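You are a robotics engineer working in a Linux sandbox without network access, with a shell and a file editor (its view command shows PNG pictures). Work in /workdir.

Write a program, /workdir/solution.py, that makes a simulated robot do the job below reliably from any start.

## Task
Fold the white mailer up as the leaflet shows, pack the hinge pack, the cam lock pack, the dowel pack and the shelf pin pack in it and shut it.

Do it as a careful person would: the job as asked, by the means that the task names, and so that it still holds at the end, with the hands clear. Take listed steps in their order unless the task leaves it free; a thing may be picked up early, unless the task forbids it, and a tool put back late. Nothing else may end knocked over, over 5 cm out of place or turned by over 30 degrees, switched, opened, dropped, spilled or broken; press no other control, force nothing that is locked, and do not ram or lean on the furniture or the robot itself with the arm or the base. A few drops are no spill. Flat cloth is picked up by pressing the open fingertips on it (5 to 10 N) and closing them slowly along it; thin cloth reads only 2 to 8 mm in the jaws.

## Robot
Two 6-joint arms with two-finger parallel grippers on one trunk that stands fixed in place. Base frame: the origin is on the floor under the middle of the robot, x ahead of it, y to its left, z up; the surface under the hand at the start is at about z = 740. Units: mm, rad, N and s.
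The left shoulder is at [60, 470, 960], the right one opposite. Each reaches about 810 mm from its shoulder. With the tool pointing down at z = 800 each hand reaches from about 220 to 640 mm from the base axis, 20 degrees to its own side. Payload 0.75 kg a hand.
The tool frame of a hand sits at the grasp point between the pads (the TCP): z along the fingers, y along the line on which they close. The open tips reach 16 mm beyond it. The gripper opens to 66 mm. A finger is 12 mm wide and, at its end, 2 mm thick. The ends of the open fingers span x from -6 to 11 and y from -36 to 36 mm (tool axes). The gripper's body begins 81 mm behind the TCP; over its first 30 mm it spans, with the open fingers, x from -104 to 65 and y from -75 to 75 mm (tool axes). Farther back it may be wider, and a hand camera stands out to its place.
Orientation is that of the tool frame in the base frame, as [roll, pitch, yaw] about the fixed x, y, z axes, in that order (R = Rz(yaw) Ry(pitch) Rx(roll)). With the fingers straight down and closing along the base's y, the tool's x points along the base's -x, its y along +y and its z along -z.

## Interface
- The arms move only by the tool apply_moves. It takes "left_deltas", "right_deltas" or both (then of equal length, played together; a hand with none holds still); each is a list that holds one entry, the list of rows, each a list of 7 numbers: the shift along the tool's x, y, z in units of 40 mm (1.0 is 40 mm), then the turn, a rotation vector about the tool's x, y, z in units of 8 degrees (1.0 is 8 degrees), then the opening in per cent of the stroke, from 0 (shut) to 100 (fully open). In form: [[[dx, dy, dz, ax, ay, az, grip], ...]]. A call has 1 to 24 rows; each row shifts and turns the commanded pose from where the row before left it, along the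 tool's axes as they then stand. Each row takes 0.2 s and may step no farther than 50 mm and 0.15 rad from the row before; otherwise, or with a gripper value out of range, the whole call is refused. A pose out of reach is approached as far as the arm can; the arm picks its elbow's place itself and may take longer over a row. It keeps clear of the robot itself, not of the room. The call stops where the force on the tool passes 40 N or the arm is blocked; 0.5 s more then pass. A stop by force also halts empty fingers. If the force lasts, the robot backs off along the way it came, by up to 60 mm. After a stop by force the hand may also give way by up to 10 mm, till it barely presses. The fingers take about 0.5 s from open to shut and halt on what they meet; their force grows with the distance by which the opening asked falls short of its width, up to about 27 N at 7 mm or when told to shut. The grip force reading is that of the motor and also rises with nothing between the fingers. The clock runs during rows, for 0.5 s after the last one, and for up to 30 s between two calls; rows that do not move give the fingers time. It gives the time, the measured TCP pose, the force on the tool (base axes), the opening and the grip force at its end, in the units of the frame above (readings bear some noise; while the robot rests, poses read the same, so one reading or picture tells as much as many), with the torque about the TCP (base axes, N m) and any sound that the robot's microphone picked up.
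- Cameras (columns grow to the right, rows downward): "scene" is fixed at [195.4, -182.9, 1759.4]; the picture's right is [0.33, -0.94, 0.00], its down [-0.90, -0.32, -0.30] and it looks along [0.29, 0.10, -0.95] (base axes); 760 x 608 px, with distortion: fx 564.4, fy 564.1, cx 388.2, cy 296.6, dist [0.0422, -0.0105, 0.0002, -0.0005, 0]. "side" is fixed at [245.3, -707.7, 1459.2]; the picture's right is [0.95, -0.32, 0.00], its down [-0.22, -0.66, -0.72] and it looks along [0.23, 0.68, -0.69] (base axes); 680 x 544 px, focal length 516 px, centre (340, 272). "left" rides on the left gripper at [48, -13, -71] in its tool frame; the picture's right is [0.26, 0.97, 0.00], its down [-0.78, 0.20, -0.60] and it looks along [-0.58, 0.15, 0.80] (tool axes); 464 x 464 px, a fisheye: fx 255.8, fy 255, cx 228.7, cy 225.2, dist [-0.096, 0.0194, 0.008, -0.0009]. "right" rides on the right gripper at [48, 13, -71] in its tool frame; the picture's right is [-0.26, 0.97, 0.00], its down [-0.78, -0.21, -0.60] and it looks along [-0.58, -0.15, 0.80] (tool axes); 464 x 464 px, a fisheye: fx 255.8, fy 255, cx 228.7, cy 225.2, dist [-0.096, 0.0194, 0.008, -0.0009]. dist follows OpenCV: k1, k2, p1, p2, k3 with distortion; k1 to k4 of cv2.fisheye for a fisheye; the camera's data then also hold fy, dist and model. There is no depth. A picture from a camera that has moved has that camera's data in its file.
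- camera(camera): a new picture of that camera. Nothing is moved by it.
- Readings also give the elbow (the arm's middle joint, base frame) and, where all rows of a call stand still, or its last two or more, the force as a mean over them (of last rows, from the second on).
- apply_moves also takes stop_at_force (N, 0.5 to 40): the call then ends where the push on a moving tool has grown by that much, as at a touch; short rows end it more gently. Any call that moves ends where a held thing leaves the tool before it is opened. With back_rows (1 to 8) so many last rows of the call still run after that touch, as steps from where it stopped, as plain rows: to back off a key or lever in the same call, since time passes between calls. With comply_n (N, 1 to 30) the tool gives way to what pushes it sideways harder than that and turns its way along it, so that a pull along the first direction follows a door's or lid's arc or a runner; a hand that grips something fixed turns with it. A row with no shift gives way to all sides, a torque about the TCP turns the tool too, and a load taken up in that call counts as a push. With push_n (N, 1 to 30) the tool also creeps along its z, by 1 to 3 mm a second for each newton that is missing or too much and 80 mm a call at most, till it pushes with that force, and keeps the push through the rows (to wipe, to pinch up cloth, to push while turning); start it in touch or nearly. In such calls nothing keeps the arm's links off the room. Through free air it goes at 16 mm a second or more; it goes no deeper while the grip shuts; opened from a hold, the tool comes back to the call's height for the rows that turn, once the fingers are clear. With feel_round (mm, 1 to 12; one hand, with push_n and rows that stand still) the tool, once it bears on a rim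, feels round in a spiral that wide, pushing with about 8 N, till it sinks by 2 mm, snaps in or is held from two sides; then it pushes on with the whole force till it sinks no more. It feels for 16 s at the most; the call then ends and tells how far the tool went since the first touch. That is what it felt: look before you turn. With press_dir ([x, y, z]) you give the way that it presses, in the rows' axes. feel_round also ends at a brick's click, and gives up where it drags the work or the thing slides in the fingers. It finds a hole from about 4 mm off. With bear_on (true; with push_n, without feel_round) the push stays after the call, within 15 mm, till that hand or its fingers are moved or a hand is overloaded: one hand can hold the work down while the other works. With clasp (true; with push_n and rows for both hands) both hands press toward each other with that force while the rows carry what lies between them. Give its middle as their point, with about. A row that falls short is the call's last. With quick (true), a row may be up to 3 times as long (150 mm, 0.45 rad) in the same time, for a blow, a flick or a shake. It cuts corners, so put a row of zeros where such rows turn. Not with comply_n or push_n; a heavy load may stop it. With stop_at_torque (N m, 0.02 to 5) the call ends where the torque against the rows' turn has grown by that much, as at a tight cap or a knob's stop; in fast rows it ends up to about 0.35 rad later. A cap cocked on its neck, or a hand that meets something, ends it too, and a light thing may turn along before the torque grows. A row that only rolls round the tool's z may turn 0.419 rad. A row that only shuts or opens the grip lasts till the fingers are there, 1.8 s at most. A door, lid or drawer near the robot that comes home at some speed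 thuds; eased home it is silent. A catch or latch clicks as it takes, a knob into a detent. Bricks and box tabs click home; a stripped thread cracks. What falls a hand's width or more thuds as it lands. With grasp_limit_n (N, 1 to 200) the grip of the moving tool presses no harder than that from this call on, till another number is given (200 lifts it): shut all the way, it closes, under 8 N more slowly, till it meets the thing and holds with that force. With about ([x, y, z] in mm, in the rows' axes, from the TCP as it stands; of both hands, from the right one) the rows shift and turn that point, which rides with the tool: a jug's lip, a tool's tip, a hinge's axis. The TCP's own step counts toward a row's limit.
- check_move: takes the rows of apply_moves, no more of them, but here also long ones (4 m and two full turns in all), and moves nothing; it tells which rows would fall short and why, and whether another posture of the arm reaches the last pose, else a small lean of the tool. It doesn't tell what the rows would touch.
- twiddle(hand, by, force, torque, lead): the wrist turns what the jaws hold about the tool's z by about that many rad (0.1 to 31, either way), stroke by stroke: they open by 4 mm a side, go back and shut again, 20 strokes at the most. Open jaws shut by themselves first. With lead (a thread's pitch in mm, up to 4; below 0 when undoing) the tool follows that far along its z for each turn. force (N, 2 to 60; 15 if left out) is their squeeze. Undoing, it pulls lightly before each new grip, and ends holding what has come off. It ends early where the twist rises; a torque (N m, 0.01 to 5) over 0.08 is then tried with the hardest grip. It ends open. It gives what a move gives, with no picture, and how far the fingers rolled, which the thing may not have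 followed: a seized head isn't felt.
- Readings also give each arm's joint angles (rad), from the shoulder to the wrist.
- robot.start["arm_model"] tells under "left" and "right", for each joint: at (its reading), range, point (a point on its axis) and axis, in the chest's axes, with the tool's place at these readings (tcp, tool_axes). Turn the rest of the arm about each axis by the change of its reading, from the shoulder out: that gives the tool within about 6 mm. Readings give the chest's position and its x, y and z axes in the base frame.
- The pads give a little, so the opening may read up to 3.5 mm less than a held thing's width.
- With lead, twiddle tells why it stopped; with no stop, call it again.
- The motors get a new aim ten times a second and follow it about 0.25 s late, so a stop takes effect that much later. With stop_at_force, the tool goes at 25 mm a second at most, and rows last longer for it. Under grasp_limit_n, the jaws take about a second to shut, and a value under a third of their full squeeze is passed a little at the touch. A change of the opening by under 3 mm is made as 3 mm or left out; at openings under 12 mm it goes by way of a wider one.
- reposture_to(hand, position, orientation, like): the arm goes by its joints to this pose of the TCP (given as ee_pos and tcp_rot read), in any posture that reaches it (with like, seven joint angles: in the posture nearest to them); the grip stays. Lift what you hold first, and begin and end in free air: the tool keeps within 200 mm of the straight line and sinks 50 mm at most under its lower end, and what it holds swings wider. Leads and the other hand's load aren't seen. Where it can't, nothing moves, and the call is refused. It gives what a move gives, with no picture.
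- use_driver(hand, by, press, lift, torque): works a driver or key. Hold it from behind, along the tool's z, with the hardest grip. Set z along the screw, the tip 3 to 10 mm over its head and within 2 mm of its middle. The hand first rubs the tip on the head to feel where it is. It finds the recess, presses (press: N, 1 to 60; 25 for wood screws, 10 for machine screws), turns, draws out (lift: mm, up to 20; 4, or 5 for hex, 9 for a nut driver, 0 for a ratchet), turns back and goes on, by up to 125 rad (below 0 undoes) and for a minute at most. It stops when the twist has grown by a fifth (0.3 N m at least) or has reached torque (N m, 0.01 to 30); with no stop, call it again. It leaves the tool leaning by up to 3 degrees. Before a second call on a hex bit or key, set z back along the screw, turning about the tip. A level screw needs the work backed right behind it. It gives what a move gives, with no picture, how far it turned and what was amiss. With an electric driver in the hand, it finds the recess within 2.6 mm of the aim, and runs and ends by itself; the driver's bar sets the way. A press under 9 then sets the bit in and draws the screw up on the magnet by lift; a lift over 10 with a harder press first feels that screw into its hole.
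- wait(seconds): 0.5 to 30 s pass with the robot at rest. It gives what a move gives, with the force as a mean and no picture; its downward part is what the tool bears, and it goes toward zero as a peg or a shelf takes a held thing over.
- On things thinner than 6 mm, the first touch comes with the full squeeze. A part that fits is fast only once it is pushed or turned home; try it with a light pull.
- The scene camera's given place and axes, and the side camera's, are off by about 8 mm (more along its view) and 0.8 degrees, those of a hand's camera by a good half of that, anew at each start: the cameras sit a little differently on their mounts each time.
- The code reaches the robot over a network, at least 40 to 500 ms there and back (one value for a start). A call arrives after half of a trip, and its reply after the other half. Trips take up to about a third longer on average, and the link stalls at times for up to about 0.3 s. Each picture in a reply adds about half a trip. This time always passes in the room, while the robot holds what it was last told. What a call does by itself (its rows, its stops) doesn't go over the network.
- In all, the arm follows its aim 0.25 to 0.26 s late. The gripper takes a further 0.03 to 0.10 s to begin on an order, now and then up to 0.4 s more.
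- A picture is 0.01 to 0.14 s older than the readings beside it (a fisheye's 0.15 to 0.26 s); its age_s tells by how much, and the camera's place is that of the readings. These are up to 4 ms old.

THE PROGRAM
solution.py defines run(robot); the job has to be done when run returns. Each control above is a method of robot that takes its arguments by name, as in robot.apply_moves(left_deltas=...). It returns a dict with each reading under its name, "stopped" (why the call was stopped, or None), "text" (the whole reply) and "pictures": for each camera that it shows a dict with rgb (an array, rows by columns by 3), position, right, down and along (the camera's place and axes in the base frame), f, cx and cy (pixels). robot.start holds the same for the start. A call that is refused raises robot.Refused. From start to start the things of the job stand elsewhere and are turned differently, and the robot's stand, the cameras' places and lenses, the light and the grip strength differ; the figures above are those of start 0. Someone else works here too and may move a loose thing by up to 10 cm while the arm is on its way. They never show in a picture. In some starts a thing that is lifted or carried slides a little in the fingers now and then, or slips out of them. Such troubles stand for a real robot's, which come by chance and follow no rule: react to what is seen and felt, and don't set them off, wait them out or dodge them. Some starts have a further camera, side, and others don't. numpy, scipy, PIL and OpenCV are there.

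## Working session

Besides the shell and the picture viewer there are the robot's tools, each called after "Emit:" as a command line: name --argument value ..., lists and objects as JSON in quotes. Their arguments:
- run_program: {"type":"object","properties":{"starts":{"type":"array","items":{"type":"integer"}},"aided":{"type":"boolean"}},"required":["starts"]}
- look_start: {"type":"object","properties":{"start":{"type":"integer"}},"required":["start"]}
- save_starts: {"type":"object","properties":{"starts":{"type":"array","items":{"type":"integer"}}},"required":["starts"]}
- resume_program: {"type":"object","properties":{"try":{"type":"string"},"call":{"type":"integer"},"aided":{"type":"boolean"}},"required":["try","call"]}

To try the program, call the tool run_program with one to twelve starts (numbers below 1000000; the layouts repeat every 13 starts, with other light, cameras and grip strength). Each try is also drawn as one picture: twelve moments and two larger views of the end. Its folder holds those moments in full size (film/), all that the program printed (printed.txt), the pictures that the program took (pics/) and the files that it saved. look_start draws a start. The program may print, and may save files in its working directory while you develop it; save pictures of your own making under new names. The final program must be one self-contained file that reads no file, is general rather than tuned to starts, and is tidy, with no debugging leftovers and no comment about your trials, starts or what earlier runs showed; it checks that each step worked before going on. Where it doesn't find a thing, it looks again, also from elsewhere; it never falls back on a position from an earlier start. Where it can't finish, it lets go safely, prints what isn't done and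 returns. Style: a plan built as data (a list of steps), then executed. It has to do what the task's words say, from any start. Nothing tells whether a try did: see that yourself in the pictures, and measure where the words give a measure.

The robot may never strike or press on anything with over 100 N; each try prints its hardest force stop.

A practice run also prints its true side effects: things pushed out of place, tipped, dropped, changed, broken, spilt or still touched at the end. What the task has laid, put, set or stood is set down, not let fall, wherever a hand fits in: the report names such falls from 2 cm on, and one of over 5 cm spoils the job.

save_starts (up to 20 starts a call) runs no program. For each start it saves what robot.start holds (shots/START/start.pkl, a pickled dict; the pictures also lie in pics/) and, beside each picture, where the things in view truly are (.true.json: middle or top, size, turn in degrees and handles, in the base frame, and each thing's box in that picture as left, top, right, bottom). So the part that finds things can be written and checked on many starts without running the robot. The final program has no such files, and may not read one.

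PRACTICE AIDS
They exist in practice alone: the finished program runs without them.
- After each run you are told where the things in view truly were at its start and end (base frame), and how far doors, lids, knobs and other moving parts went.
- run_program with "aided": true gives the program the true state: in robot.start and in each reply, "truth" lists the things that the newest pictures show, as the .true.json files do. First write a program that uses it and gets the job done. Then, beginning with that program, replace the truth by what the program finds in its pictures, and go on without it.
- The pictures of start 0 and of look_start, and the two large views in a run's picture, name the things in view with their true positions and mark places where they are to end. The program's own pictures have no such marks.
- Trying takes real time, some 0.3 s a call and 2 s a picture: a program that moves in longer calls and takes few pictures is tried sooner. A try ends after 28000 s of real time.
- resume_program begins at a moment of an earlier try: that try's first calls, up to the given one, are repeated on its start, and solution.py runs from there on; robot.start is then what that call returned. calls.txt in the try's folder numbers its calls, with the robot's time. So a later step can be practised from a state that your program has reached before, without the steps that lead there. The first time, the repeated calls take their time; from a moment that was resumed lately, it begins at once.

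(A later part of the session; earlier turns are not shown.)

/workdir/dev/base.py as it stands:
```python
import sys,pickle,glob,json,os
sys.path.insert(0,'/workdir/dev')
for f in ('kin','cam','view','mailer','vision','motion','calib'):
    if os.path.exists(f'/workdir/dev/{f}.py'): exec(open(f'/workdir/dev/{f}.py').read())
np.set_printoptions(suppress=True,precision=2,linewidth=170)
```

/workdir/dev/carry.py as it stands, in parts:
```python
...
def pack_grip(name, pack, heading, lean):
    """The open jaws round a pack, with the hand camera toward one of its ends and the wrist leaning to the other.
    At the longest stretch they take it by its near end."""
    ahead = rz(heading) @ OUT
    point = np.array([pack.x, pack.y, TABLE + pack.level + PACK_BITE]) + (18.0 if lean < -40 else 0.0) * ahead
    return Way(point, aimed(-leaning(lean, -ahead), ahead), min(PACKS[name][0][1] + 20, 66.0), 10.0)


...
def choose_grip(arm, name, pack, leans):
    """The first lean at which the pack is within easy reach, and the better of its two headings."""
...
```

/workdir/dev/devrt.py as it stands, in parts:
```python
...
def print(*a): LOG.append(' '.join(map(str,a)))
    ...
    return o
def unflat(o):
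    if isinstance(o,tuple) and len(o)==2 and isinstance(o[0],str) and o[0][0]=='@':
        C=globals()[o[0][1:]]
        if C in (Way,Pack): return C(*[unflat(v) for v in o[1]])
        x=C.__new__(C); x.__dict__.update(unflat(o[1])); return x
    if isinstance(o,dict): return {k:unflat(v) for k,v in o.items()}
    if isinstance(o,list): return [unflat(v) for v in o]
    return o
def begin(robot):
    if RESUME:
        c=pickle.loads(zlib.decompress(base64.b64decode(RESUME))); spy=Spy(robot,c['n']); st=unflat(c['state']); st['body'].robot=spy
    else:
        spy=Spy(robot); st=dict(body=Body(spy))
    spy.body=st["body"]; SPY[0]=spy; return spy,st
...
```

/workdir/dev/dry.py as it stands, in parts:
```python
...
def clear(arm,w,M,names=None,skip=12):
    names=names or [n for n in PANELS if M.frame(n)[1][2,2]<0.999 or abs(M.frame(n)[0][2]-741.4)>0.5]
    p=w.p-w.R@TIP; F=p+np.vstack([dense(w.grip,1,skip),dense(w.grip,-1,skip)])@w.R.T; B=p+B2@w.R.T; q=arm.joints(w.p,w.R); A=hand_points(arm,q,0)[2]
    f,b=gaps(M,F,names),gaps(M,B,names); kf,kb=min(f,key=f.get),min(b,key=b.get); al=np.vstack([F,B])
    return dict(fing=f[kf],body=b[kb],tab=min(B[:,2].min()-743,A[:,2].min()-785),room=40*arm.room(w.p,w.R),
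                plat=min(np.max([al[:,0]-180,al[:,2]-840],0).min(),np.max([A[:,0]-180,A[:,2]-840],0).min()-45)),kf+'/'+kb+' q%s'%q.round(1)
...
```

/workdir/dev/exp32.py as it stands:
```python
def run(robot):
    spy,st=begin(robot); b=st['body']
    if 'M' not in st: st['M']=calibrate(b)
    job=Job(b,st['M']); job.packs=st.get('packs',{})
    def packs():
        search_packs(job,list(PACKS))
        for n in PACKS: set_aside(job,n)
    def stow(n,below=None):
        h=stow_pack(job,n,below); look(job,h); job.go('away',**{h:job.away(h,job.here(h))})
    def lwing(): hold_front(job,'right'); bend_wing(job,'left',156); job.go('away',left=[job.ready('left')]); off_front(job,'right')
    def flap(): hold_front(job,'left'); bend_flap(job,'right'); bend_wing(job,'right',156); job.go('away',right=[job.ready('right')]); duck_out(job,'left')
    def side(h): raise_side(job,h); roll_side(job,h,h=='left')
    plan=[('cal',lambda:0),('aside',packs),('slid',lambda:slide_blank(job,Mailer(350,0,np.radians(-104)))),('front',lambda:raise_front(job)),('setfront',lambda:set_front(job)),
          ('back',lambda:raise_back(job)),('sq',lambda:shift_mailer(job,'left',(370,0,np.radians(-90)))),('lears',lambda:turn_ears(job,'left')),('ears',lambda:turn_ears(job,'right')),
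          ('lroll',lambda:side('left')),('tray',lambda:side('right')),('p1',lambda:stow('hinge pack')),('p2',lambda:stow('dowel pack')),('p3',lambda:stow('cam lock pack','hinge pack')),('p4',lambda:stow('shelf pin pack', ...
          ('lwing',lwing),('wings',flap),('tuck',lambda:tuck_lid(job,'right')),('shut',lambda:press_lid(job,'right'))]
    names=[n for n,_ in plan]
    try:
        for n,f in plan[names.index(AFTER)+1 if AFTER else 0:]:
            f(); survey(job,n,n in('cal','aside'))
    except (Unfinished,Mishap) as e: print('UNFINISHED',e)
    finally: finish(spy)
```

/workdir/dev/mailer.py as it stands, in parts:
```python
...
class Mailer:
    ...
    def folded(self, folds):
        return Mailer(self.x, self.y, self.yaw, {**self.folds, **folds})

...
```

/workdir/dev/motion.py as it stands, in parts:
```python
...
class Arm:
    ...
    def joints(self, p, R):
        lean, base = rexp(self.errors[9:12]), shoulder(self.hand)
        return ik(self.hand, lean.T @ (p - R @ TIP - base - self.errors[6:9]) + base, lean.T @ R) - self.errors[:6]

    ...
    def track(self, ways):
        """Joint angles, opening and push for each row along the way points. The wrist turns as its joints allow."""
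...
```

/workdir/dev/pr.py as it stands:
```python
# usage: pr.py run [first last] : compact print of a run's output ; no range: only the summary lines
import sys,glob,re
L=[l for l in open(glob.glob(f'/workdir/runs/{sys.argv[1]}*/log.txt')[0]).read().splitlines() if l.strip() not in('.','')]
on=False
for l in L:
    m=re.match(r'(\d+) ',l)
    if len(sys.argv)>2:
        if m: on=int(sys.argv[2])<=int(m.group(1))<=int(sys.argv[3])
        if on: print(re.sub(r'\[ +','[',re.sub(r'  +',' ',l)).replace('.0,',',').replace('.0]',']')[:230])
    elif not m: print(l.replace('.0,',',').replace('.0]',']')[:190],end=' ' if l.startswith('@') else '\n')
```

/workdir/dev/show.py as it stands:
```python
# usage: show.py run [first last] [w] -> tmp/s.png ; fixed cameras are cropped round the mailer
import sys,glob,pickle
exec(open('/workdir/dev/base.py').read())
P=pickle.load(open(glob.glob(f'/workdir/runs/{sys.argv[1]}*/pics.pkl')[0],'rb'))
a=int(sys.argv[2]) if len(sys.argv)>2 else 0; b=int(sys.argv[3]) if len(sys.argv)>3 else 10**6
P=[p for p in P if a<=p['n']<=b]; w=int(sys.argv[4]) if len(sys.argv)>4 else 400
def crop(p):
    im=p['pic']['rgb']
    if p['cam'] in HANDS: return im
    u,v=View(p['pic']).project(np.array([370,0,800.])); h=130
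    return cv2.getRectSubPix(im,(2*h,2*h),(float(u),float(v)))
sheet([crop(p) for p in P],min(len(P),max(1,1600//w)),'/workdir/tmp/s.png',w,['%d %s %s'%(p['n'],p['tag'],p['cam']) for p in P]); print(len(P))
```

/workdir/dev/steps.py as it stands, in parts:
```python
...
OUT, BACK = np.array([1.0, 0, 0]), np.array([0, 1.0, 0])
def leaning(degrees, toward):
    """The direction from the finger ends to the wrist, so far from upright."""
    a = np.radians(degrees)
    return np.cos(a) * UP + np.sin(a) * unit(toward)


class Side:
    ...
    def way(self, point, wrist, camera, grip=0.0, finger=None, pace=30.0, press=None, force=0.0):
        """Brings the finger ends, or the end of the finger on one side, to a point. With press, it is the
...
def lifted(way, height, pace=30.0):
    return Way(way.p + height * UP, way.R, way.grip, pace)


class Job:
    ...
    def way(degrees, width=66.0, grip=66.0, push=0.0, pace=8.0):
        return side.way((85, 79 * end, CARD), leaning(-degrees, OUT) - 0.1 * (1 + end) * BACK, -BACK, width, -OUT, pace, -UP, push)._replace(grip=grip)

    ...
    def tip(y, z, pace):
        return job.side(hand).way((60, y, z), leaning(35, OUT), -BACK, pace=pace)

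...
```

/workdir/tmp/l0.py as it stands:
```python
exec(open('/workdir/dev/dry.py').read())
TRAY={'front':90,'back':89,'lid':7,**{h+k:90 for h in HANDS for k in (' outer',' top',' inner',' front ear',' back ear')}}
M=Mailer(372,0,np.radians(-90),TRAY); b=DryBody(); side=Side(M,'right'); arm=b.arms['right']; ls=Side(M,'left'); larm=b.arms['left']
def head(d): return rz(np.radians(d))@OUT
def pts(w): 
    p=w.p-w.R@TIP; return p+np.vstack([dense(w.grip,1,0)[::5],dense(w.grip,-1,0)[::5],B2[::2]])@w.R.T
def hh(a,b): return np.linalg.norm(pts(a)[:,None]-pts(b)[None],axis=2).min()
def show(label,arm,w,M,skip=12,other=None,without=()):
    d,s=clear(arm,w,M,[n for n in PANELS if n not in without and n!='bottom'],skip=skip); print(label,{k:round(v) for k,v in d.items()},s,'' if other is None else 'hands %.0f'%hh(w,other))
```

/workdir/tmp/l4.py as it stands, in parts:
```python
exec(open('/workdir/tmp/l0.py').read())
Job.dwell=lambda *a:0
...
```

```bash
cd /workdir; for r in 064 065 066; do echo; echo == $r; python3 dev/pr.py $r; done
```

```text
== 064
calibration [0.1 1.7 1.9 2.4 2.  1.6 2.  1.2 2.2 1.6 0.9 1.2 1.8 0.9 1.  1.1 1.2 0.8 1. ]
@ cal M[302, 1, 741] -111.0 t0  CKPT cal 37
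@ aside M[302, 1, 741] -111.0 t0  CKPT aside 61
@ slid M[346, 3, 742] -106.0 t0  CKPT slid 69
@ front M[347, -2, 742] -106.0 t0 lfe=18 rbe=1 rfe=1 CKPT front 85
@ setfront M[347, -3, 742] -106.0 t0 lfe=-14 rbe=1 rfe=-6 CKPT setfront 108
@ back M[350, 2, 742] -105.0 t0 lbe=-1 lfe=-14 liw=1 lwt=-1 rfe=-6 rlw=1 CKPT back 138
@ sq M[374, 1, 741] -89.0 t0 lfe=-14 liw=1 lwt=-1 rbe=-1 rfe=-6 rlw=1 CKPT sq 149
@ lears M[374, 1, 741] -89.0 t0 lfe=78 liw=1 lwt=-1 rbe=-1 rfe=-6 rlw=1 CKPT lears 170
@ ears M[375, 1, 741] -89.0 t0 lfe=78 liw=1 lwt=-1 rbe=83 rfe=80 rlw=1 CKPT ears 191
   [210] ['heard: click, click']
@ lroll M[377, 3, 741] -89.0 t0 lfe=90 low=90 lwt=89 rbe=82 rfe=80 rlw=1 CKPT lroll 223
   [240] ['heard: click, click']
@ tray M[381, 6, 741] -88.0 t0 lfe=90 liw=90 low=90 lwt=89 rbe=90 rfe=90 riw=89 rlw=1 row=90 rwt=90 CKPT tray 253
@ p1 M[381, 6, 741] -88.0 t0 liw=90 low=90 lwt=89 rbe=90 riw=89 rlw=1 row=90 rwt=90 CKPT p1 269
@ p2 M[381, 6, 741] -88.0 t0 lbe=90 liw=90 low=90 lwt=89 rbe=90 riw=89 rlw=1 row=90 rwt=90 CKPT p2 285
@ p3 M[381, 6, 741] -88.0 t0 liw=90 low=90 lwt=89 rbe=90 riw=89 rlw=1 row=90 rwt=90 CKPT p3 300
@ p4 M[381, 6, 741] -88.0 t0 lbe=90 liw=90 low=90 lwt=89 rbe=90 riw=89 rlw=1 row=90 rwt=90 CKPT p4 315
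@ lwing M[380, 10, 741] -84.0 t0 liw=90 llw=27 low=90 lwt=89 lid=5 riw=89 rlw=1 row=90 rwt=90 CKPT lwing 333
@ wings M[383, 10, 741] -83.0 t0 liw=90 llw=27 low=90 lwt=89 lid=4 riw=89 rlw=99 row=90 rwt=90 tf=54 CKPT wings 360
   [372] ['stopped in row 7 (right hand): the held thing left the tool; the commanded pose is now the measured one']
@ tuck M[378, -7, 741] -80.0 t0 liw=85 llw=-3 low=90 lwt=94 lid=43 rfe=90 riw=90 rlw=99 row=90 rwt=90 tf=67 CKPT tuck 387
@ shut M[378, -6, 741] -81.0 t0 bw=91 fw=91 liw=85 llw=-3 low=90 lwt=94 lid=54 rfe=90 riw=90 rlw=99 row=90 rwt=90 tf=53 CKPT shut 401

== 065

== 066Traceback (most recent call last):
  File "/workdir/dev/pr.py", line 3, in <module>
    L=[l for l in open(glob.glob(f'/workdir/runs/{sys.argv[1]}*/log.txt')[0]).read().splitlines() if l.strip() not in('.','')]
                       ~~~~~~~~~~~~~~~~~~~~~~~~~~~~~~~~~~~~~~~~~~~~~~~~~~^^^
IndexError: list index out of range
Traceback (most recent call last):
  File "/workdir/dev/pr.py", line 3, in <module>
    L=[l for l in open(glob.glob(f'/workdir/runs/{sys.argv[1]}*/log.txt')[0]).read().splitlines() if l.strip() not in('.','')]
                       ~~~~~~~~~~~~~~~~~~~~~~~~~~~~~~~~~~~~~~~~~~~~~~~~~~^^^
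IndexError: list index out of range
```

```bash
cd /workdir; for r in 064_start4 064_start8; do echo; echo == $r; python3 dev/pr.py $r | sed -E 's/CKPT [a-z0-9]+ /#/; s/(liw|riw|low|row|lwt|rwt)=(89|90|-?1) //g'; done; python3 dev/pr.py 064_start1 316 328 | sed -E 's/(lbe|lfe|rbe|rfe|liw|riw|low|row|lwt|rwt)=[0-9.]+ ?//g'; ls -la --time-style=full-iso runs/064*/log.txt
```

```text
== 064_start4
calibration [0.1 0.1 0.7 0.9 2.4 0.8 2.1 1.3 1.8 1.  1.6 2.2 1.2 2.1 2.  1.7 1.  0.9 0.6 0.7]
@ cal M[330, 42, 741] -86.0 t0  #37
@ aside M[330, 42, 741] -86.0 t0  #66
@ slid M[338, 5, 742] -97.0 t0  #74
@ front M[343, 0, 742] -96.0 t0 lfe=20 rbe=1 rfe=1 #90
@ setfront M[343, -1, 742] -96.0 t0 lfe=-19 rbe=1 rfe=-9 #113
@ back M[345, 4, 742] -95.0 t0 lbe=-1 lfe=-19 llw=1 rfe=-8 rlw=1 #141
@ sq M[371, 1, 741] -90.0 t0 lfe=-19 llw=1 rfe=-8 rlw=1 #152
@ lears M[372, 1, 741] -90.0 t0 lfe=81 llw=1 rfe=-8 rlw=1 #173
@ ears M[372, 1, 741] -90.0 t0 lfe=81 llw=1 rfe=81 rlw=1 #194
   [213] ['heard: click, click']
@ lroll M[373, -3, 741] -90.0 t0 lfe=90 llw=1 rbe=77 rfe=80 rlw=1 #226
   [243] ['heard: click, click']
@ tray M[376, -2, 741] -90.0 t0 lbe=90 lid=7 rbe=90 rfe=90 rlw=1 #256
@ p1 M[376, -2, 741] -90.0 t0 lid=7 rbe=90 rlw=1 #272
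@ p2 M[376, -2, 741] -90.0 t0 lbe=90 lid=7 rlw=1 #287
@ p3 M[365, -12, 741] -84.0 t0 rbe=90 rfe=90 rlw=1 #305
@ p4 M[365, -12, 741] -84.0 t0 lbe=90 lid=6 rfe=90 rlw=1 #321
@ lwing M[367, -12, 741] -84.0 t0 llw=95 lid=5 rbe=90 rlw=1 #340
@ wings M[370, -11, 741] -84.0 t0 llw=95 lid=4 rbe=90 rlw=96 tf=52 #367
@ tuck M[327, 191, 783] -87.0 t22 bw=91 fw=90 lfe=90 liw=93 llw=95 lwt=86 lid=81 rlw=89 tf=98 #393
@ shut M[294, 395, 783] -89.0 t22 bw=91 fw=90 lfe=90 liw=92 llw=95 lwt=87 lid=82 rlw=89 tf=97 #407

== 064_start8
calibration [0.1 1.5 0.7 1.4 3.4 1.5 1.4 1.5 2.2 1.6 1.  3.5 1.2 1.4 1.3 1.2 1.3 0.9 1.1]
@ cal M[311, 79, 741] -127.0 t0  #37
@ aside M[311, 79, 741] -127.0 t0  #54
@ slid M[344, 10, 742] -107.0 t0  #62
@ front M[347, 7, 742] -107.0 t0 lfe=19 rbe=1 rfe=1 #78
@ setfront M[346, 8, 742] -106.0 t0 lfe=-21 rbe=1 rfe=-6 #101
@ back M[347, 12, 742] -105.0 t0 lbe=-1 lfe=-21 rfe=-6 rlw=1 #131
@ sq M[372, 2, 741] -89.0 t0 lfe=-21 rfe=-6 rlw=1 #142
@ lears M[373, 2, 741] -89.0 t0 lfe=81 rfe=-6 rlw=1 #163
@ ears M[373, 2, 741] -89.0 t0 lfe=81 rfe=82 rlw=1 #184
   [203] ['heard: click, click']
@ lroll M[373, -2, 741] -88.0 t0 lfe=90 rbe=77 rfe=81 rlw=1 #216
   [233] ['heard: click, click']
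@ tray M[375, 2, 741] -87.0 t0 lbe=90 lid=7 rbe=90 rfe=90 riw=88 rlw=1 rwt=91 #246
@ p1 M[375, 2, 741] -87.0 t0 lid=7 rbe=90 riw=88 rlw=1 rwt=91 #262
@ p2 M[375, 3, 741] -88.0 t0 lbe=90 lid=7 riw=88 rlw=1 rwt=91 #278
@ p3 M[375, 3, 741] -88.0 t0 lid=7 rbe=90 riw=88 rlw=1 rwt=91 #293
@ p4 M[375, 3, 741] -88.0 t0 lbe=90 lid=7 riw=88 rlw=1 rwt=91 #309
@ lwing M[374, 3, 741] -88.0 t0 llw=96 lid=4 riw=88 rlw=1 rwt=91 #327
@ wings M[377, 4, 741] -88.0 t0 llw=96 lid=3 rlw=95 rwt=91 tf=50 #354
@ tuck M[377, 3, 741] -87.0 t0 bw=91 fw=89 llw=96 lid=84 rlw=95 rwt=91 tf=95 #380
@ shut M[377, 3, 741] -87.0 t0 bw=91 fw=89 llw=96 lid=91 rlw=95 rwt=91 tf=89 #394
318 hold front | r [34.7 -53.8 39. ] e[-0.3 1.5 1.6] F[-0.1 -1.4 18.3] o2 M[385, 7, 741] -87.0 t0 bw=89 fw=91 lid=6 rlw=1 
319 wing in | l [-126.2 81.9 126.7] e[-3. -3.8 1.5] F[-0.3 1.4 2.2] o0 M[385, 7, 741] -87.0 t0 bw=89 fw=91 lid=6 
320 wing | l [-120. 17.6 125.1] e[-1. -5. 2.3] F[-1.6 5.7 -2.6] o0 M[385, 7, 741] -87.0 t0 fw=91 llw=34 lid=16 
321 wing | l [-78.8 40.8 139.2] e[-10.2 14.6 9.9] F[-8.7 0.4 0. ] o0 M[385, 7, 741] -87.0 t0 bw=91 fw=91 llw=32 lid=17 
322 wing | l [-63.6 65.4 134.4] e[-13.7 15.9 5.5] F[-8.2 -1.7 2.6] o0 M[386, 6, 741] -87.0 t0 bw=91 fw=91 llw=51 lid=15 
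325 wing back | l [-172.2 12.1 155. ] e[-0.6 -3.5 3.7] F[2.2 4.2 -3.1] o0 M[380, 10, 741] -83.0 t0 bw=91 fw=91 llw=27 lid=8 rlw=1 
326 away | l [-250.4 -32.1 154.6] e[-0.4 -2.1 4.6] F[0.6 4. -1. ] o0 M[380, 10, 741] -84.0 t0 bw=91 fw=91 lid=8 rlw=1 
328 off front | r [250.1 -28. 153.3] e[0.1 2. 3.3] F[-2.4 4.7 -0.8] o40 M[380, 10, 741] -84.0 t0 llw=27 lid=5 rlw=1 
@ lwing M[380, 10, 741] -84.0 t0 llw=27 lid=5 rlw=1 
CKPT lwing 333
-rw-r--r-- 1 agent agent 29397 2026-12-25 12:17:45.779109693 +0000 runs/064_start1/log.txt
-rw-r--r-- 1 agent agent 30502 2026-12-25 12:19:32.073748281 +0000 runs/064_start4/log.txt
-rw-r--r-- 1 agent agent 28419 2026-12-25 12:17:09.551445691 +0000 runs/064_start8/log.txt
```

```bash
cd /workdir; f() { python3 dev/pr.py $1 $2 $3 | sed -E 's/(lbe|lfe|rbe|rfe|liw|riw|low|row|lwt|rwt|bw|fw)=(8[89]|9[01]) ?//g; s/, 74[12]\]/]/; s/ t0//' | grep -v "^CKPT"; }; f 064_start8 311 316; f 064_start4 290 302;  f 064_start4 324 329; f 064_start4 368 389; f 064_start8 355 374
```

```text
312 hold front | r [34.9 -56.6 37.2] e[-0.1 -1.3 -0.2] F[0. -1.6 17.8] o2 M[374, 3] -88.0 lid=7 rlw=1 
313 wing in | l [-125.6 76.9 130. ] e[-2.4 -0.6 2. ] F[-0.3 -1.2 1.7] o0 M[374, 3] -88.0 lid=7 rlw=1 
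314 wing | l [-119.6 14.2 115.1] e[-0.7 -0.7 -2.7] F[-0.9 6. -3.2] o0 M[374, 3] -88.0 llw=43 lid=16 
315 wing | l [-69.9 20.2 125.5] e[-1.2 2.5 0.8] F[-2.6 0.3 -2.6] o0 M[374, 3] -88.0 llw=123 lid=4 
316 wing | l [-55.7 46.7 128.7] e[-5.6 6.1 1.6] F[-3.8 -3.8 2.1] o0 M[374, 3] -88.0 llw=162 lid=-1 
290 above | l [-294.7 117.6 61.9] e[0.2 2.9 -0.1] F[0.3 0.8 2.2] o60 M[376, -2] -90.0 lid=7 rlw=1 
292 grip | l [-295.2 116.6 14.2] e[0.4 0.2 -4.8] F[2.6 6.2 -3.8] o39 M[376, -2] -90.0 lid=7 rlw=1 
295 carry | l [-25.8 1.9 38.2] e[1.7 -1.1 -1.6] F[-4.1 -2.6 1. ] o39 M[364, -12] -84.0 lid=6 
296 down | l [-25.7 4.2 31. ] e[1.8 1.2 -0.8] F[0.7 0.7 4.1] o39 M[365, -12] -84.0 lid=6 
297 release | l [-27.1 -21. 88.5] e[0.4 1. -3.5] F[5.3 3.5 -1.9] o49 M[365, -12] -84.0 lid=6 
300 away | l [-249.9 -28.3 148.5] e[0.1 1.7 -1.5] F[1.5 3.7 -1.1] o49 M[365, -12] -84.0 rlw=1 
@ p3 M[365, -12] -84.0 rlw=1 
324 hold front | r [34.2 -55.5 37. ] e[-0.8 -0.2 -0.4] F[-0.2 -0.3 17.6] o2 M[367, -12] -84.0 lid=6 rlw=1 
325 wing in | l [-123.5 78.9 124.9] e[-0.3 -0.1 -2.7] F[-2.6 -4.3 2.2] o0 M[367, -12] -84.0 lid=6 
326 wing | l [-117.6 14. 115.9] e[1.3 -2.3 -2.9] F[-0.1 4.6 -3.1] o0 M[367, -12] -84.0 llw=48 lid=15 
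327 wing | l [-67.1 21.2 127.4] e[1.6 1.9 1.8] F[-3.3 -1.1 -1.5] o0 M[367, -12] -84.0 llw=126 lid=4 
328 wing | l [-47. 40.2 127.3] e[3. -2. -0.2] F[-4.8 -2.4 2. ] o0 M[367, -12] -84.0 llw=160 lid=1 
368 hold | l [-95.8 10.7 60.8] e[-1.8 0.7 -2.7] F[2.8 1.2 27.6] o0 M[370, -11, 744] -84.0 t1 liw=85 llw=95 lwt=95 lid=4 rlw=96 tf=52
369 over | r [-30.7 44.5 199.1] e[-2.7 -1.2 6. ] F[-4.8 4.3 0.9] o42 M[369, -11, 743] -84.0 t1 liw=85 llw=95 lwt=95 lid=4 rlw=96 tf=52
370 tuck | r [-29.8 31.7 178.7] e[-1.8 1.3 2.7] F[-6.9 7.1 4.5] o42 M[369, -11] -84.0 t1 liw=85 llw=95 lwt=95 lid=10 rlw=96 tf=65
371 tuck | r [-28.7 14.2 162.5] e[-0.7 -0.3 -1.2] F[-5.2 6.7 3.3] o42 M[369, -11] -84.0 liw=85 llw=95 lwt=95 lid=18 rlw=96 tf=79
372 tuck | r [-28. -2.9 143.9] e[0. -3.2 -4.3] F[-5.5 4.1 5.2] o42 M[369, -11] -84.0 liw=85 llw=95 lwt=95 lid=28 rlw=96 tf=89
373 tuck | r [-28.3 -13.1 130.1] e[-0.3 -3.1 -1.1] F[-3.7 3.8 3.7] o42 M[369, -11] -84.0 liw=85 llw=95 lwt=95 lid=36 rlw=96 tf=93
374 tuck | r [-27.9 -15.3 113.7] e[0.1 0.2 -1.8] F[-4.1 -0.5 5.1] o42 M[369, -11] -84.0 liw=85 llw=95 lwt=95 lid=44 rlw=96 tf=109
375 tuck | r [-27.6 -15.7 103.2] e[0.4 1.4 -1.8] F[-6.3 1.1 2.9] o42 M[369, -11] -84.0 liw=85 llw=95 lwt=95 lid=49 rlw=96 tf=119
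376 tuck | r [-25.1 -11. 100.6] e[2.9 7.2 3.4] F[-5.2 1.1 4.7] o40 M[369, -11] -84.0 liw=85 llw=95 lwt=95 lid=46 rlw=96 tf=129
377 tuck | r [-25.3 -14.5 94.2] e[2.7 6.1 3.9] F[-3.1 1.4 5.4] o41 M[369, -11] -84.0 liw=85 llw=95 lwt=95 lid=52 rlw=96 tf=129
378 tuck | r [-25.2 -20.4 82.5] e[2.8 3.7 -1.2] F[-4.5 2.3 4.7] o41 M[369, -11] -84.0 liw=85 llw=95 lwt=95 lid=63 rlw=96 tf=128
379 tuck | r [-24.8 -23.8 74.4] e[3.2 4. -4.2] F[-7.1 6.8 0.7] o41 M[369, -11] -84.0 liw=85 llw=95 lwt=95 lid=69 rlw=96 tf=126
380 tuck | r [-26.6 -45.5 68. ] e[1.4 -11.2 -8.2] F[1.3 1.7 1.5] o55 M[369, -11] -84.0 liw=85 llw=95 lwt=95 lid=77 rlw=96 tf=100
381 tuck | r [-29.4 -52.5 69.1] e[-1.4 -11.4 -6.1] F[2.8 0. 1.4] o66 M[369, -10] -84.0 liw=85 llw=95 lwt=95 lid=76 rlw=96 tf=101
382 tuck | r [-30.7 -51.8 72.7] e[-2.7 -8.1 -0. ] F[4.3 -2.7 1.8] o66 M[369, -10] -84.0 liw=85 llw=95 lwt=95 lid=76 rlw=96 tf=101
383 tuck | r [-30. -49.7 68.1] e[-2. -4.1 0.3] F[3.5 -3.9 3.6] o66 M[369, -10] -84.0 liw=85 llw=95 lwt=95 lid=81 rlw=96 tf=98
385 off | r [-29.6 -45.4 141.1] e[-1.6 0.1 -1.7] F[0.4 0.1 -3.3] o66 M[369, -10] -84.0 liw=85 llw=95 lwt=95 lid=81 rlw=96 tf=98
387 away | r [247.7 -29. 151.6] e[-2.3 1. 1.6] F[-1.2 4.1 -0.6] o66 M[369, -10] -84.0 liw=85 llw=95 lwt=95 lid=81 rlw=96 tf=98
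388 let go | l [-249.4 -30. 148. ] e[0.6 0. -2. ] F[1.4 3.6 -2.1] o0 M[322, 174, 794] -85.0 t28 liw=94 llw=95 lwt=85 lid=81 rlw=89 tf=98
@ tuck M[327, 191, 783] -87.0 t22 liw=93 llw=95 lwt=86 lid=81 rlw=89 tf=98
355 hold | l [-97.3 11.7 61.9] e[-3.3 1.7 -1.6] F[0.8 2.1 30.4] o0 M[377, 4] -88.0 llw=96 lid=3 rlw=95 tf=50
356 over | r [-31. 49.1 205. ] e[-3. -0.2 10.2] F[-1.9 2.1 0.3] o42 M[377, 4] -88.0 llw=96 lid=3 rlw=95 tf=50
357 tuck | r [-28.6 34.8 182.1] e[-0.6 4.4 6. ] F[-8. 7.5 3. ] o42 M[376, 4] -88.0 llw=96 lid=10 rlw=95 tf=59
358 tuck | r [-27.7 15.5 162.5] e[0.3 1. -1.3] F[-5.4 5.5 3.9] o42 M[376, 4] -88.0 llw=96 lid=17 rlw=95 tf=80
359 tuck | r [-28.4 -2.2 143.3] e[-0.4 -2.5 -4.9] F[-3.3 4.5 4.8] o43 M[376, 4] -88.0 llw=96 lid=29 rlw=95 tf=91
360 tuck | r [-28.3 -14.6 128. ] e[-0.3 -4.6 -3.3] F[-3.8 3.7 3.6] o43 M[376, 4] -88.0 llw=96 lid=39 rlw=95 tf=92
361 tuck | r [-27.9 -16.8 112.9] e[0.1 -1.3 -2.6] F[-3. -0.1 4.7] o43 M[377, 4] -87.0 llw=96 lid=45 rlw=95 tf=106
362 tuck | r [-27.7 -15.7 102.6] e[0.3 1.5 -2.5] F[-6.7 0.9 3. ] o43 M[377, 4] -87.0 llw=96 lid=50 rlw=95 tf=118
363 tuck | r [-26.8 -16. 98.5] e[1.2 2.2 1.4] F[-6.8 0.7 2.1] o43 M[377, 4] -87.0 llw=96 lid=52 rlw=95 tf=120
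364 tuck | r [-27. -16.9 90.2] e[1. 3.7 -0.1] F[-5.2 -0.6 1.8] o43 M[377, 4] -87.0 llw=96 lid=58 rlw=95 tf=123
365 tuck | r [-26.2 -20.2 82.4] e[1.8 3.9 -1.3] F[-7.5 2.9 0.5] o43 M[377, 4] -87.0 llw=96 lid=63 rlw=95 tf=122
366 tuck | r [-25. -23.5 77.9] e[3. 4.3 -0.7] F[-5.6 4.7 0.2] o44 M[377, 4] -87.0 llw=96 lid=66 rlw=95 tf=119
367 tuck | r [-25.6 -35.1 74.9] e[2.4 -0.8 -1.3] F[-0.7 3.2 2.1] o54 M[377, 4] -87.0 llw=96 lid=70 rlw=95 tf=103
368 tuck | r [-28.2 -52.9 71.3] e[-0.2 -11.9 -3.9] F[4.7 -2.3 3.2] o66 M[377, 4] -87.0 llw=96 lid=76 rlw=95 tf=101
369 tuck | r [-30.8 -52.6 70.8] e[-2.8 -8.9 -1.9] F[5.1 -3.2 2.5] o66 M[377, 4] -87.0 llw=96 lid=78 rlw=95 tf=99
370 tuck | r [-31. -52.2 66.1] e[-3. -6.6 -1.7] F[3.9 -3.8 3.6] o66 M[377, 4] -87.0 llw=96 lid=84 rlw=95 tf=95
372 off | r [-29.6 -42.6 142.1] e[-1.6 2.9 -0.7] F[0.2 0.5 -2.9] o66 M[377, 4] -87.0 llw=96 lid=84 rlw=95 tf=95
374 away | r [246.6 -30.9 152.9] e[-3.4 -0.9 2.9] F[-1.9 3.4 -1.5] o66 M[377, 4] -87.0 llw=96 lid=84 rlw=95 tf=95
```

```bash
cd /workdir; cat > tmp/l6.py <<'E'
exec(open('/workdir/tmp/l0.py').read())
src=open('/workdir/dev/devrt.py').read(); exec(src[src.index('def unflat'):src.index('def begin')])
st=unflat(pickle.load(open('/workdir/runs/064_start4/ck_p2.pkl','rb'))['state']); print(st['packs'])
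M=st['M'].folded(TRAY); job=Job(b,M); name='cam lock pack'; pack=st['packs'][name]; arm=larm
h,l=choose_grip(arm,name,pack,[20]); w=pack_grip(name,pack,h,l); arm.aim=arm.joints(w.p,w.R); print(np.degrees(h),arm.aim)
side=job.side('left'); way=lambda x,y,z,pace: side.way((x,y,z),leaning(20,-BACK),BACK,40.0,pace=pace)
for q,g,_ in arm.track([lifted(w,47,12)._replace(grip=40.0),way(230,-22,54,25),way(200,-22,92,15),way(28,-22,92,20),way(28,-8,68,10),way(28,3,40,10)])[::3]:
    t=arm.tip(q)._replace(grip=40.0); d,s=clear(arm,t,M); print((side.axes.T@(t.p-side.origin)).round(),{k:round(v) for k,v in d.items() if k in('fing','body')},s)
E
python3 tmp/l6.py; python3 dev/show.py 064_start4 291 304 400
```

```text
{'hinge pack': Pack(x=np.float64(278.6973865526682), y=np.float64(421.6728071428106), yaw=np.float64(0.5934119456780721), level=0.0, score=np.float32(1.1035974)), 'dowel pack': Pack(x=np.float64(418.2241917475696), y=np.float64(-361.33034274627846), yaw=np.float64(-1.4660765716752369), level=0.0, score=np.float32(1.1503887)), 'cam lock pack': Pack(x=440, y=340.0, yaw=np.float64(3.1764992386296798), level=0.0, score=1.0), 'shelf pin pack': Pack(x=540, y=-340.0, yaw=np.float64(2.844886680750757), level=0.0, score=1.0)}
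182.0 [0.27 0.73 1.54 0.11 1.2  0.25]
[342.  64.  19.] {'fing': 151, 'body': 129} left wing/left wing q[0.3 0.7 1.5 0.1 1.2 0.3]
[342.  64.  54.] {'fing': 152, 'body': 130} left wing/left wing q[0.3 0.6 1.5 0.1 1.3 0.3]
[333.  57.  54.] {'fing': 139, 'body': 117} left wing/left wing q[0.3 0.6 1.6 0.1 1.2 0.1]
[324.  50.  54.] {'fing': 118, 'body': 96} left wing/left wing q[ 0.4  0.6  1.6  0.   1.2 -0.1]
[315.  44.  54.] {'fing': 103, 'body': 84} left wing/left wing q[ 0.4  0.5  1.7 -0.   1.1 -0.2]
[307.  37.  54.] {'fing': 99, 'body': 71} left wing/left wing q[ 0.5  0.5  1.8 -0.1  1.1 -0.4]
[298.  30.  54.] {'fing': 106, 'body': 35} left wing/left wing q[ 0.5  0.5  1.8 -0.1  1.  -0.5]
[289.  23.  54.] {'fing': 107, 'body': 27} left wing/left wing q[ 0.6  0.4  1.9 -0.2  0.9 -0.7]
[280.  16.  54.] {'fing': 90, 'body': 30} left wing/left wing q[ 0.6  0.4  1.9 -0.3  0.9 -0.8]
[271.  10.  54.] {'fing': 70, 'body': 59} left wing/left wing q[ 0.7  0.4  2.  -0.3  0.8 -1. ]
[262.   3.  54.] {'fing': 64, 'body': 43} left wing/left wing q[ 0.7  0.4  2.  -0.4  0.7 -1.2]
[254.  -4.  54.] {'fing': 73, 'body': 51} left wing/left wing q[ 0.8  0.3  2.1 -0.4  0.7 -1.3]
[245. -11.  54.] {'fing': 74, 'body': 52} left wing/left wing q[ 0.8  0.3  2.1 -0.5  0.6 -1.5]
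[236. -17.  54.] {'fing': 77, 'body': 63} left wing/left wing q[ 0.8  0.3  2.2 -0.5  0.5 -1.7]
[223. -22.  63.] {'fing': 80, 'body': 69} left wing/left wing q[ 0.9  0.3  2.2 -0.5  0.5 -1.8]
[200. -22.  92.] {'fing': 74, 'body': 64} left wing/left wing q[ 0.9  0.2  2.1 -0.5  0.7 -1.9]
[143. -22.  92.] {'fing': 42, 'body': 45} left outer/flap q[ 1.   0.4  1.9 -0.4  0.7 -1.8]
[ 85. -22.  92.] {'fing': 39, 'body': 33} left outer/flap q[ 1.1  0.5  1.7 -0.4  0.9 -1.8]
[ 28. -22.  92.] {'fing': 44, 'body': 32} front/flap q[ 1.1  0.6  1.4 -0.4  1.  -1.8]
[28. -8. 68.] {'fing': 37, 'body': 21} front/lid q[ 1.1  0.7  1.4 -0.4  0.9 -1.8]
[28.  0. 47.] {'fing': 28, 'body': 15} left top/lid q[ 1.1  0.7  1.4 -0.4  0.9 -1.8]
5
```

```bash
cd /workdir; ls; cd dev; ls -la; wc -l *.py
```

```text
dev
pics
runs
shots
solution.py
start0
tmp
total 264
drwxr-xr-x 2 agent agent  4096 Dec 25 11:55 .
drwxr-xr-x 8 agent agent  4096 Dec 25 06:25 ..
-rw-r--r-- 1 agent agent   281 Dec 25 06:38 base.py
-rw-r--r-- 1 agent agent   710 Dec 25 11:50 build.py
-rw-r--r-- 1 agent agent  4967 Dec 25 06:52 calib.py
-rw-r--r-- 1 agent agent  2233 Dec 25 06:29 cam.py
-rw-r--r-- 1 agent agent  7522 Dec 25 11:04 carry.py
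-rw-r--r-- 1 agent agent  5216 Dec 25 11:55 devrt.py
-rw-r--r-- 1 agent agent  6333 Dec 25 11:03 dry.py
-rw-r--r-- 1 agent agent   991 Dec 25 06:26 exp1.py
-rw-r--r-- 1 agent agent   199 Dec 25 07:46 exp10.py
-rw-r--r-- 1 agent agent  1292 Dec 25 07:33 exp11.py
-rw-r--r-- 1 agent agent  1807 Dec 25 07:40 exp12.py
-rw-r--r-- 1 agent agent  1805 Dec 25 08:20 exp13.py
-rw-r--r-- 1 agent agent   293 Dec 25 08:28 exp14.py
-rw-r--r-- 1 agent agent  1668 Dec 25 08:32 exp15.py
-rw-r--r-- 1 agent agent  1534 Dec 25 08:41 exp16.py
-rw-r--r-- 1 agent agent   220 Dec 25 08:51 exp17.py
-rw-r--r-- 1 agent agent   387 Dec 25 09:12 exp18.py
-rw-r--r-- 1 agent agent  1116 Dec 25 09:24 exp19.py
-rw-r--r-- 1 agent agent   896 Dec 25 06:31 exp2.py
-rw-r--r-- 1 agent agent   301 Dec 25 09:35 exp20.py
-rw-r--r-- 1 agent agent   294 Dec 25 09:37 exp21.py
-rw-r--r-- 1 agent agent   457 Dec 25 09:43 exp22.py
-rw-r--r-- 1 agent agent   324 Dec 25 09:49 exp23.py
-rw-r--r-- 1 agent agent   392 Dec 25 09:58 exp24.py
-rw-r--r-- 1 agent agent   351 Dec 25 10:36 exp25.py
-rw-r--r-- 1 agent agent   678 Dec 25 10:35 exp26.py
-rw-r--r-- 1 agent agent   662 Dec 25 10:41 exp27.py
-rw-r--r-- 1 agent agent   762 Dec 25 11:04 exp28.py
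-rw-r--r-- 1 agent agent   562 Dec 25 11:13 exp29.py
-rw-r--r-- 1 agent agent   988 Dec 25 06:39 exp3.py
-rw-r--r-- 1 agent agent   398 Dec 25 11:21 exp30.py
-rw-r--r-- 1 agent agent   405 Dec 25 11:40 exp31.py
-rw-r--r-- 1 agent agent  1672 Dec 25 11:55 exp32.py
-rw-r--r-- 1 agent agent  1682 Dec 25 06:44 exp4.py
-rw-r--r-- 1 agent agent  1435 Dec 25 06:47 exp5.py
-rw-r--r-- 1 agent agent  1406 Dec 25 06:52 exp6.py
-rw-r--r-- 1 agent agent  1997 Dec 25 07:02 exp7.py
-rw-r--r-- 1 agent agent   487 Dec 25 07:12 exp8.py
-rw-r--r-- 1 agent agent   408 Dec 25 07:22 exp9.py
-rw-r--r-- 1 agent agent  3464 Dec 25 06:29 fit0.py
-rw-r--r-- 1 agent agent  3144 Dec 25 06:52 kin.py
-rw-r--r-- 1 agent agent  5548 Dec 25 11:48 lid.py
-rw-r--r-- 1 agent agent  4334 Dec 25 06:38 mailer.py
-rw-r--r-- 1 agent agent  1657 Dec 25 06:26 mot0.py
-rw-r--r-- 1 agent agent  9257 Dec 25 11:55 motion.py
-rw-r--r-- 1 agent agent  3750 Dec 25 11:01 packs.py
-rw-r--r-- 1 agent agent   600 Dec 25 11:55 pr.py
-rw-r--r-- 1 agent agent   759 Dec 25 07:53 show.py
-rw-r--r-- 1 agent agent 18999 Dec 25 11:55 steps.py
-rw-r--r-- 1 agent agent   700 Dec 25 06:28 view.py
-rw-r--r-- 1 agent agent  7046 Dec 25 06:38 vision.py
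     5 base.py
    10 build.py
   112 calib.py
    50 cam.py
   155 carry.py
    86 devrt.py
    98 dry.py
    21 exp1.py
     6 exp10.py
    19 exp11.py
    27 exp12.py
    22 exp13.py
     8 exp14.py
    27 exp15.py
    24 exp16.py
     6 exp17.py
     7 exp18.py
    18 exp19.py
    18 exp2.py
     6 exp20.py
     6 exp21.py
     8 exp22.py
     7 exp23.py
     8 exp24.py
     7 exp25.py
    15 exp26.py
    11 exp27.py
    11 exp28.py
     7 exp29.py
    19 exp3.py
     7 exp30.py
     8 exp31.py
    22 exp32.py
    23 exp4.py
    24 exp5.py
    22 exp6.py
    27 exp7.py
    10 exp8.py
    10 exp9.py
    60 fit0.py
   101 kin.py
   110 lid.py
    88 mailer.py
    31 mot0.py
   183 motion.py
    62 packs.py
    10 pr.py
    12 show.py
   376 steps.py
    11 view.py
   132 vision.py
  2153 total
```

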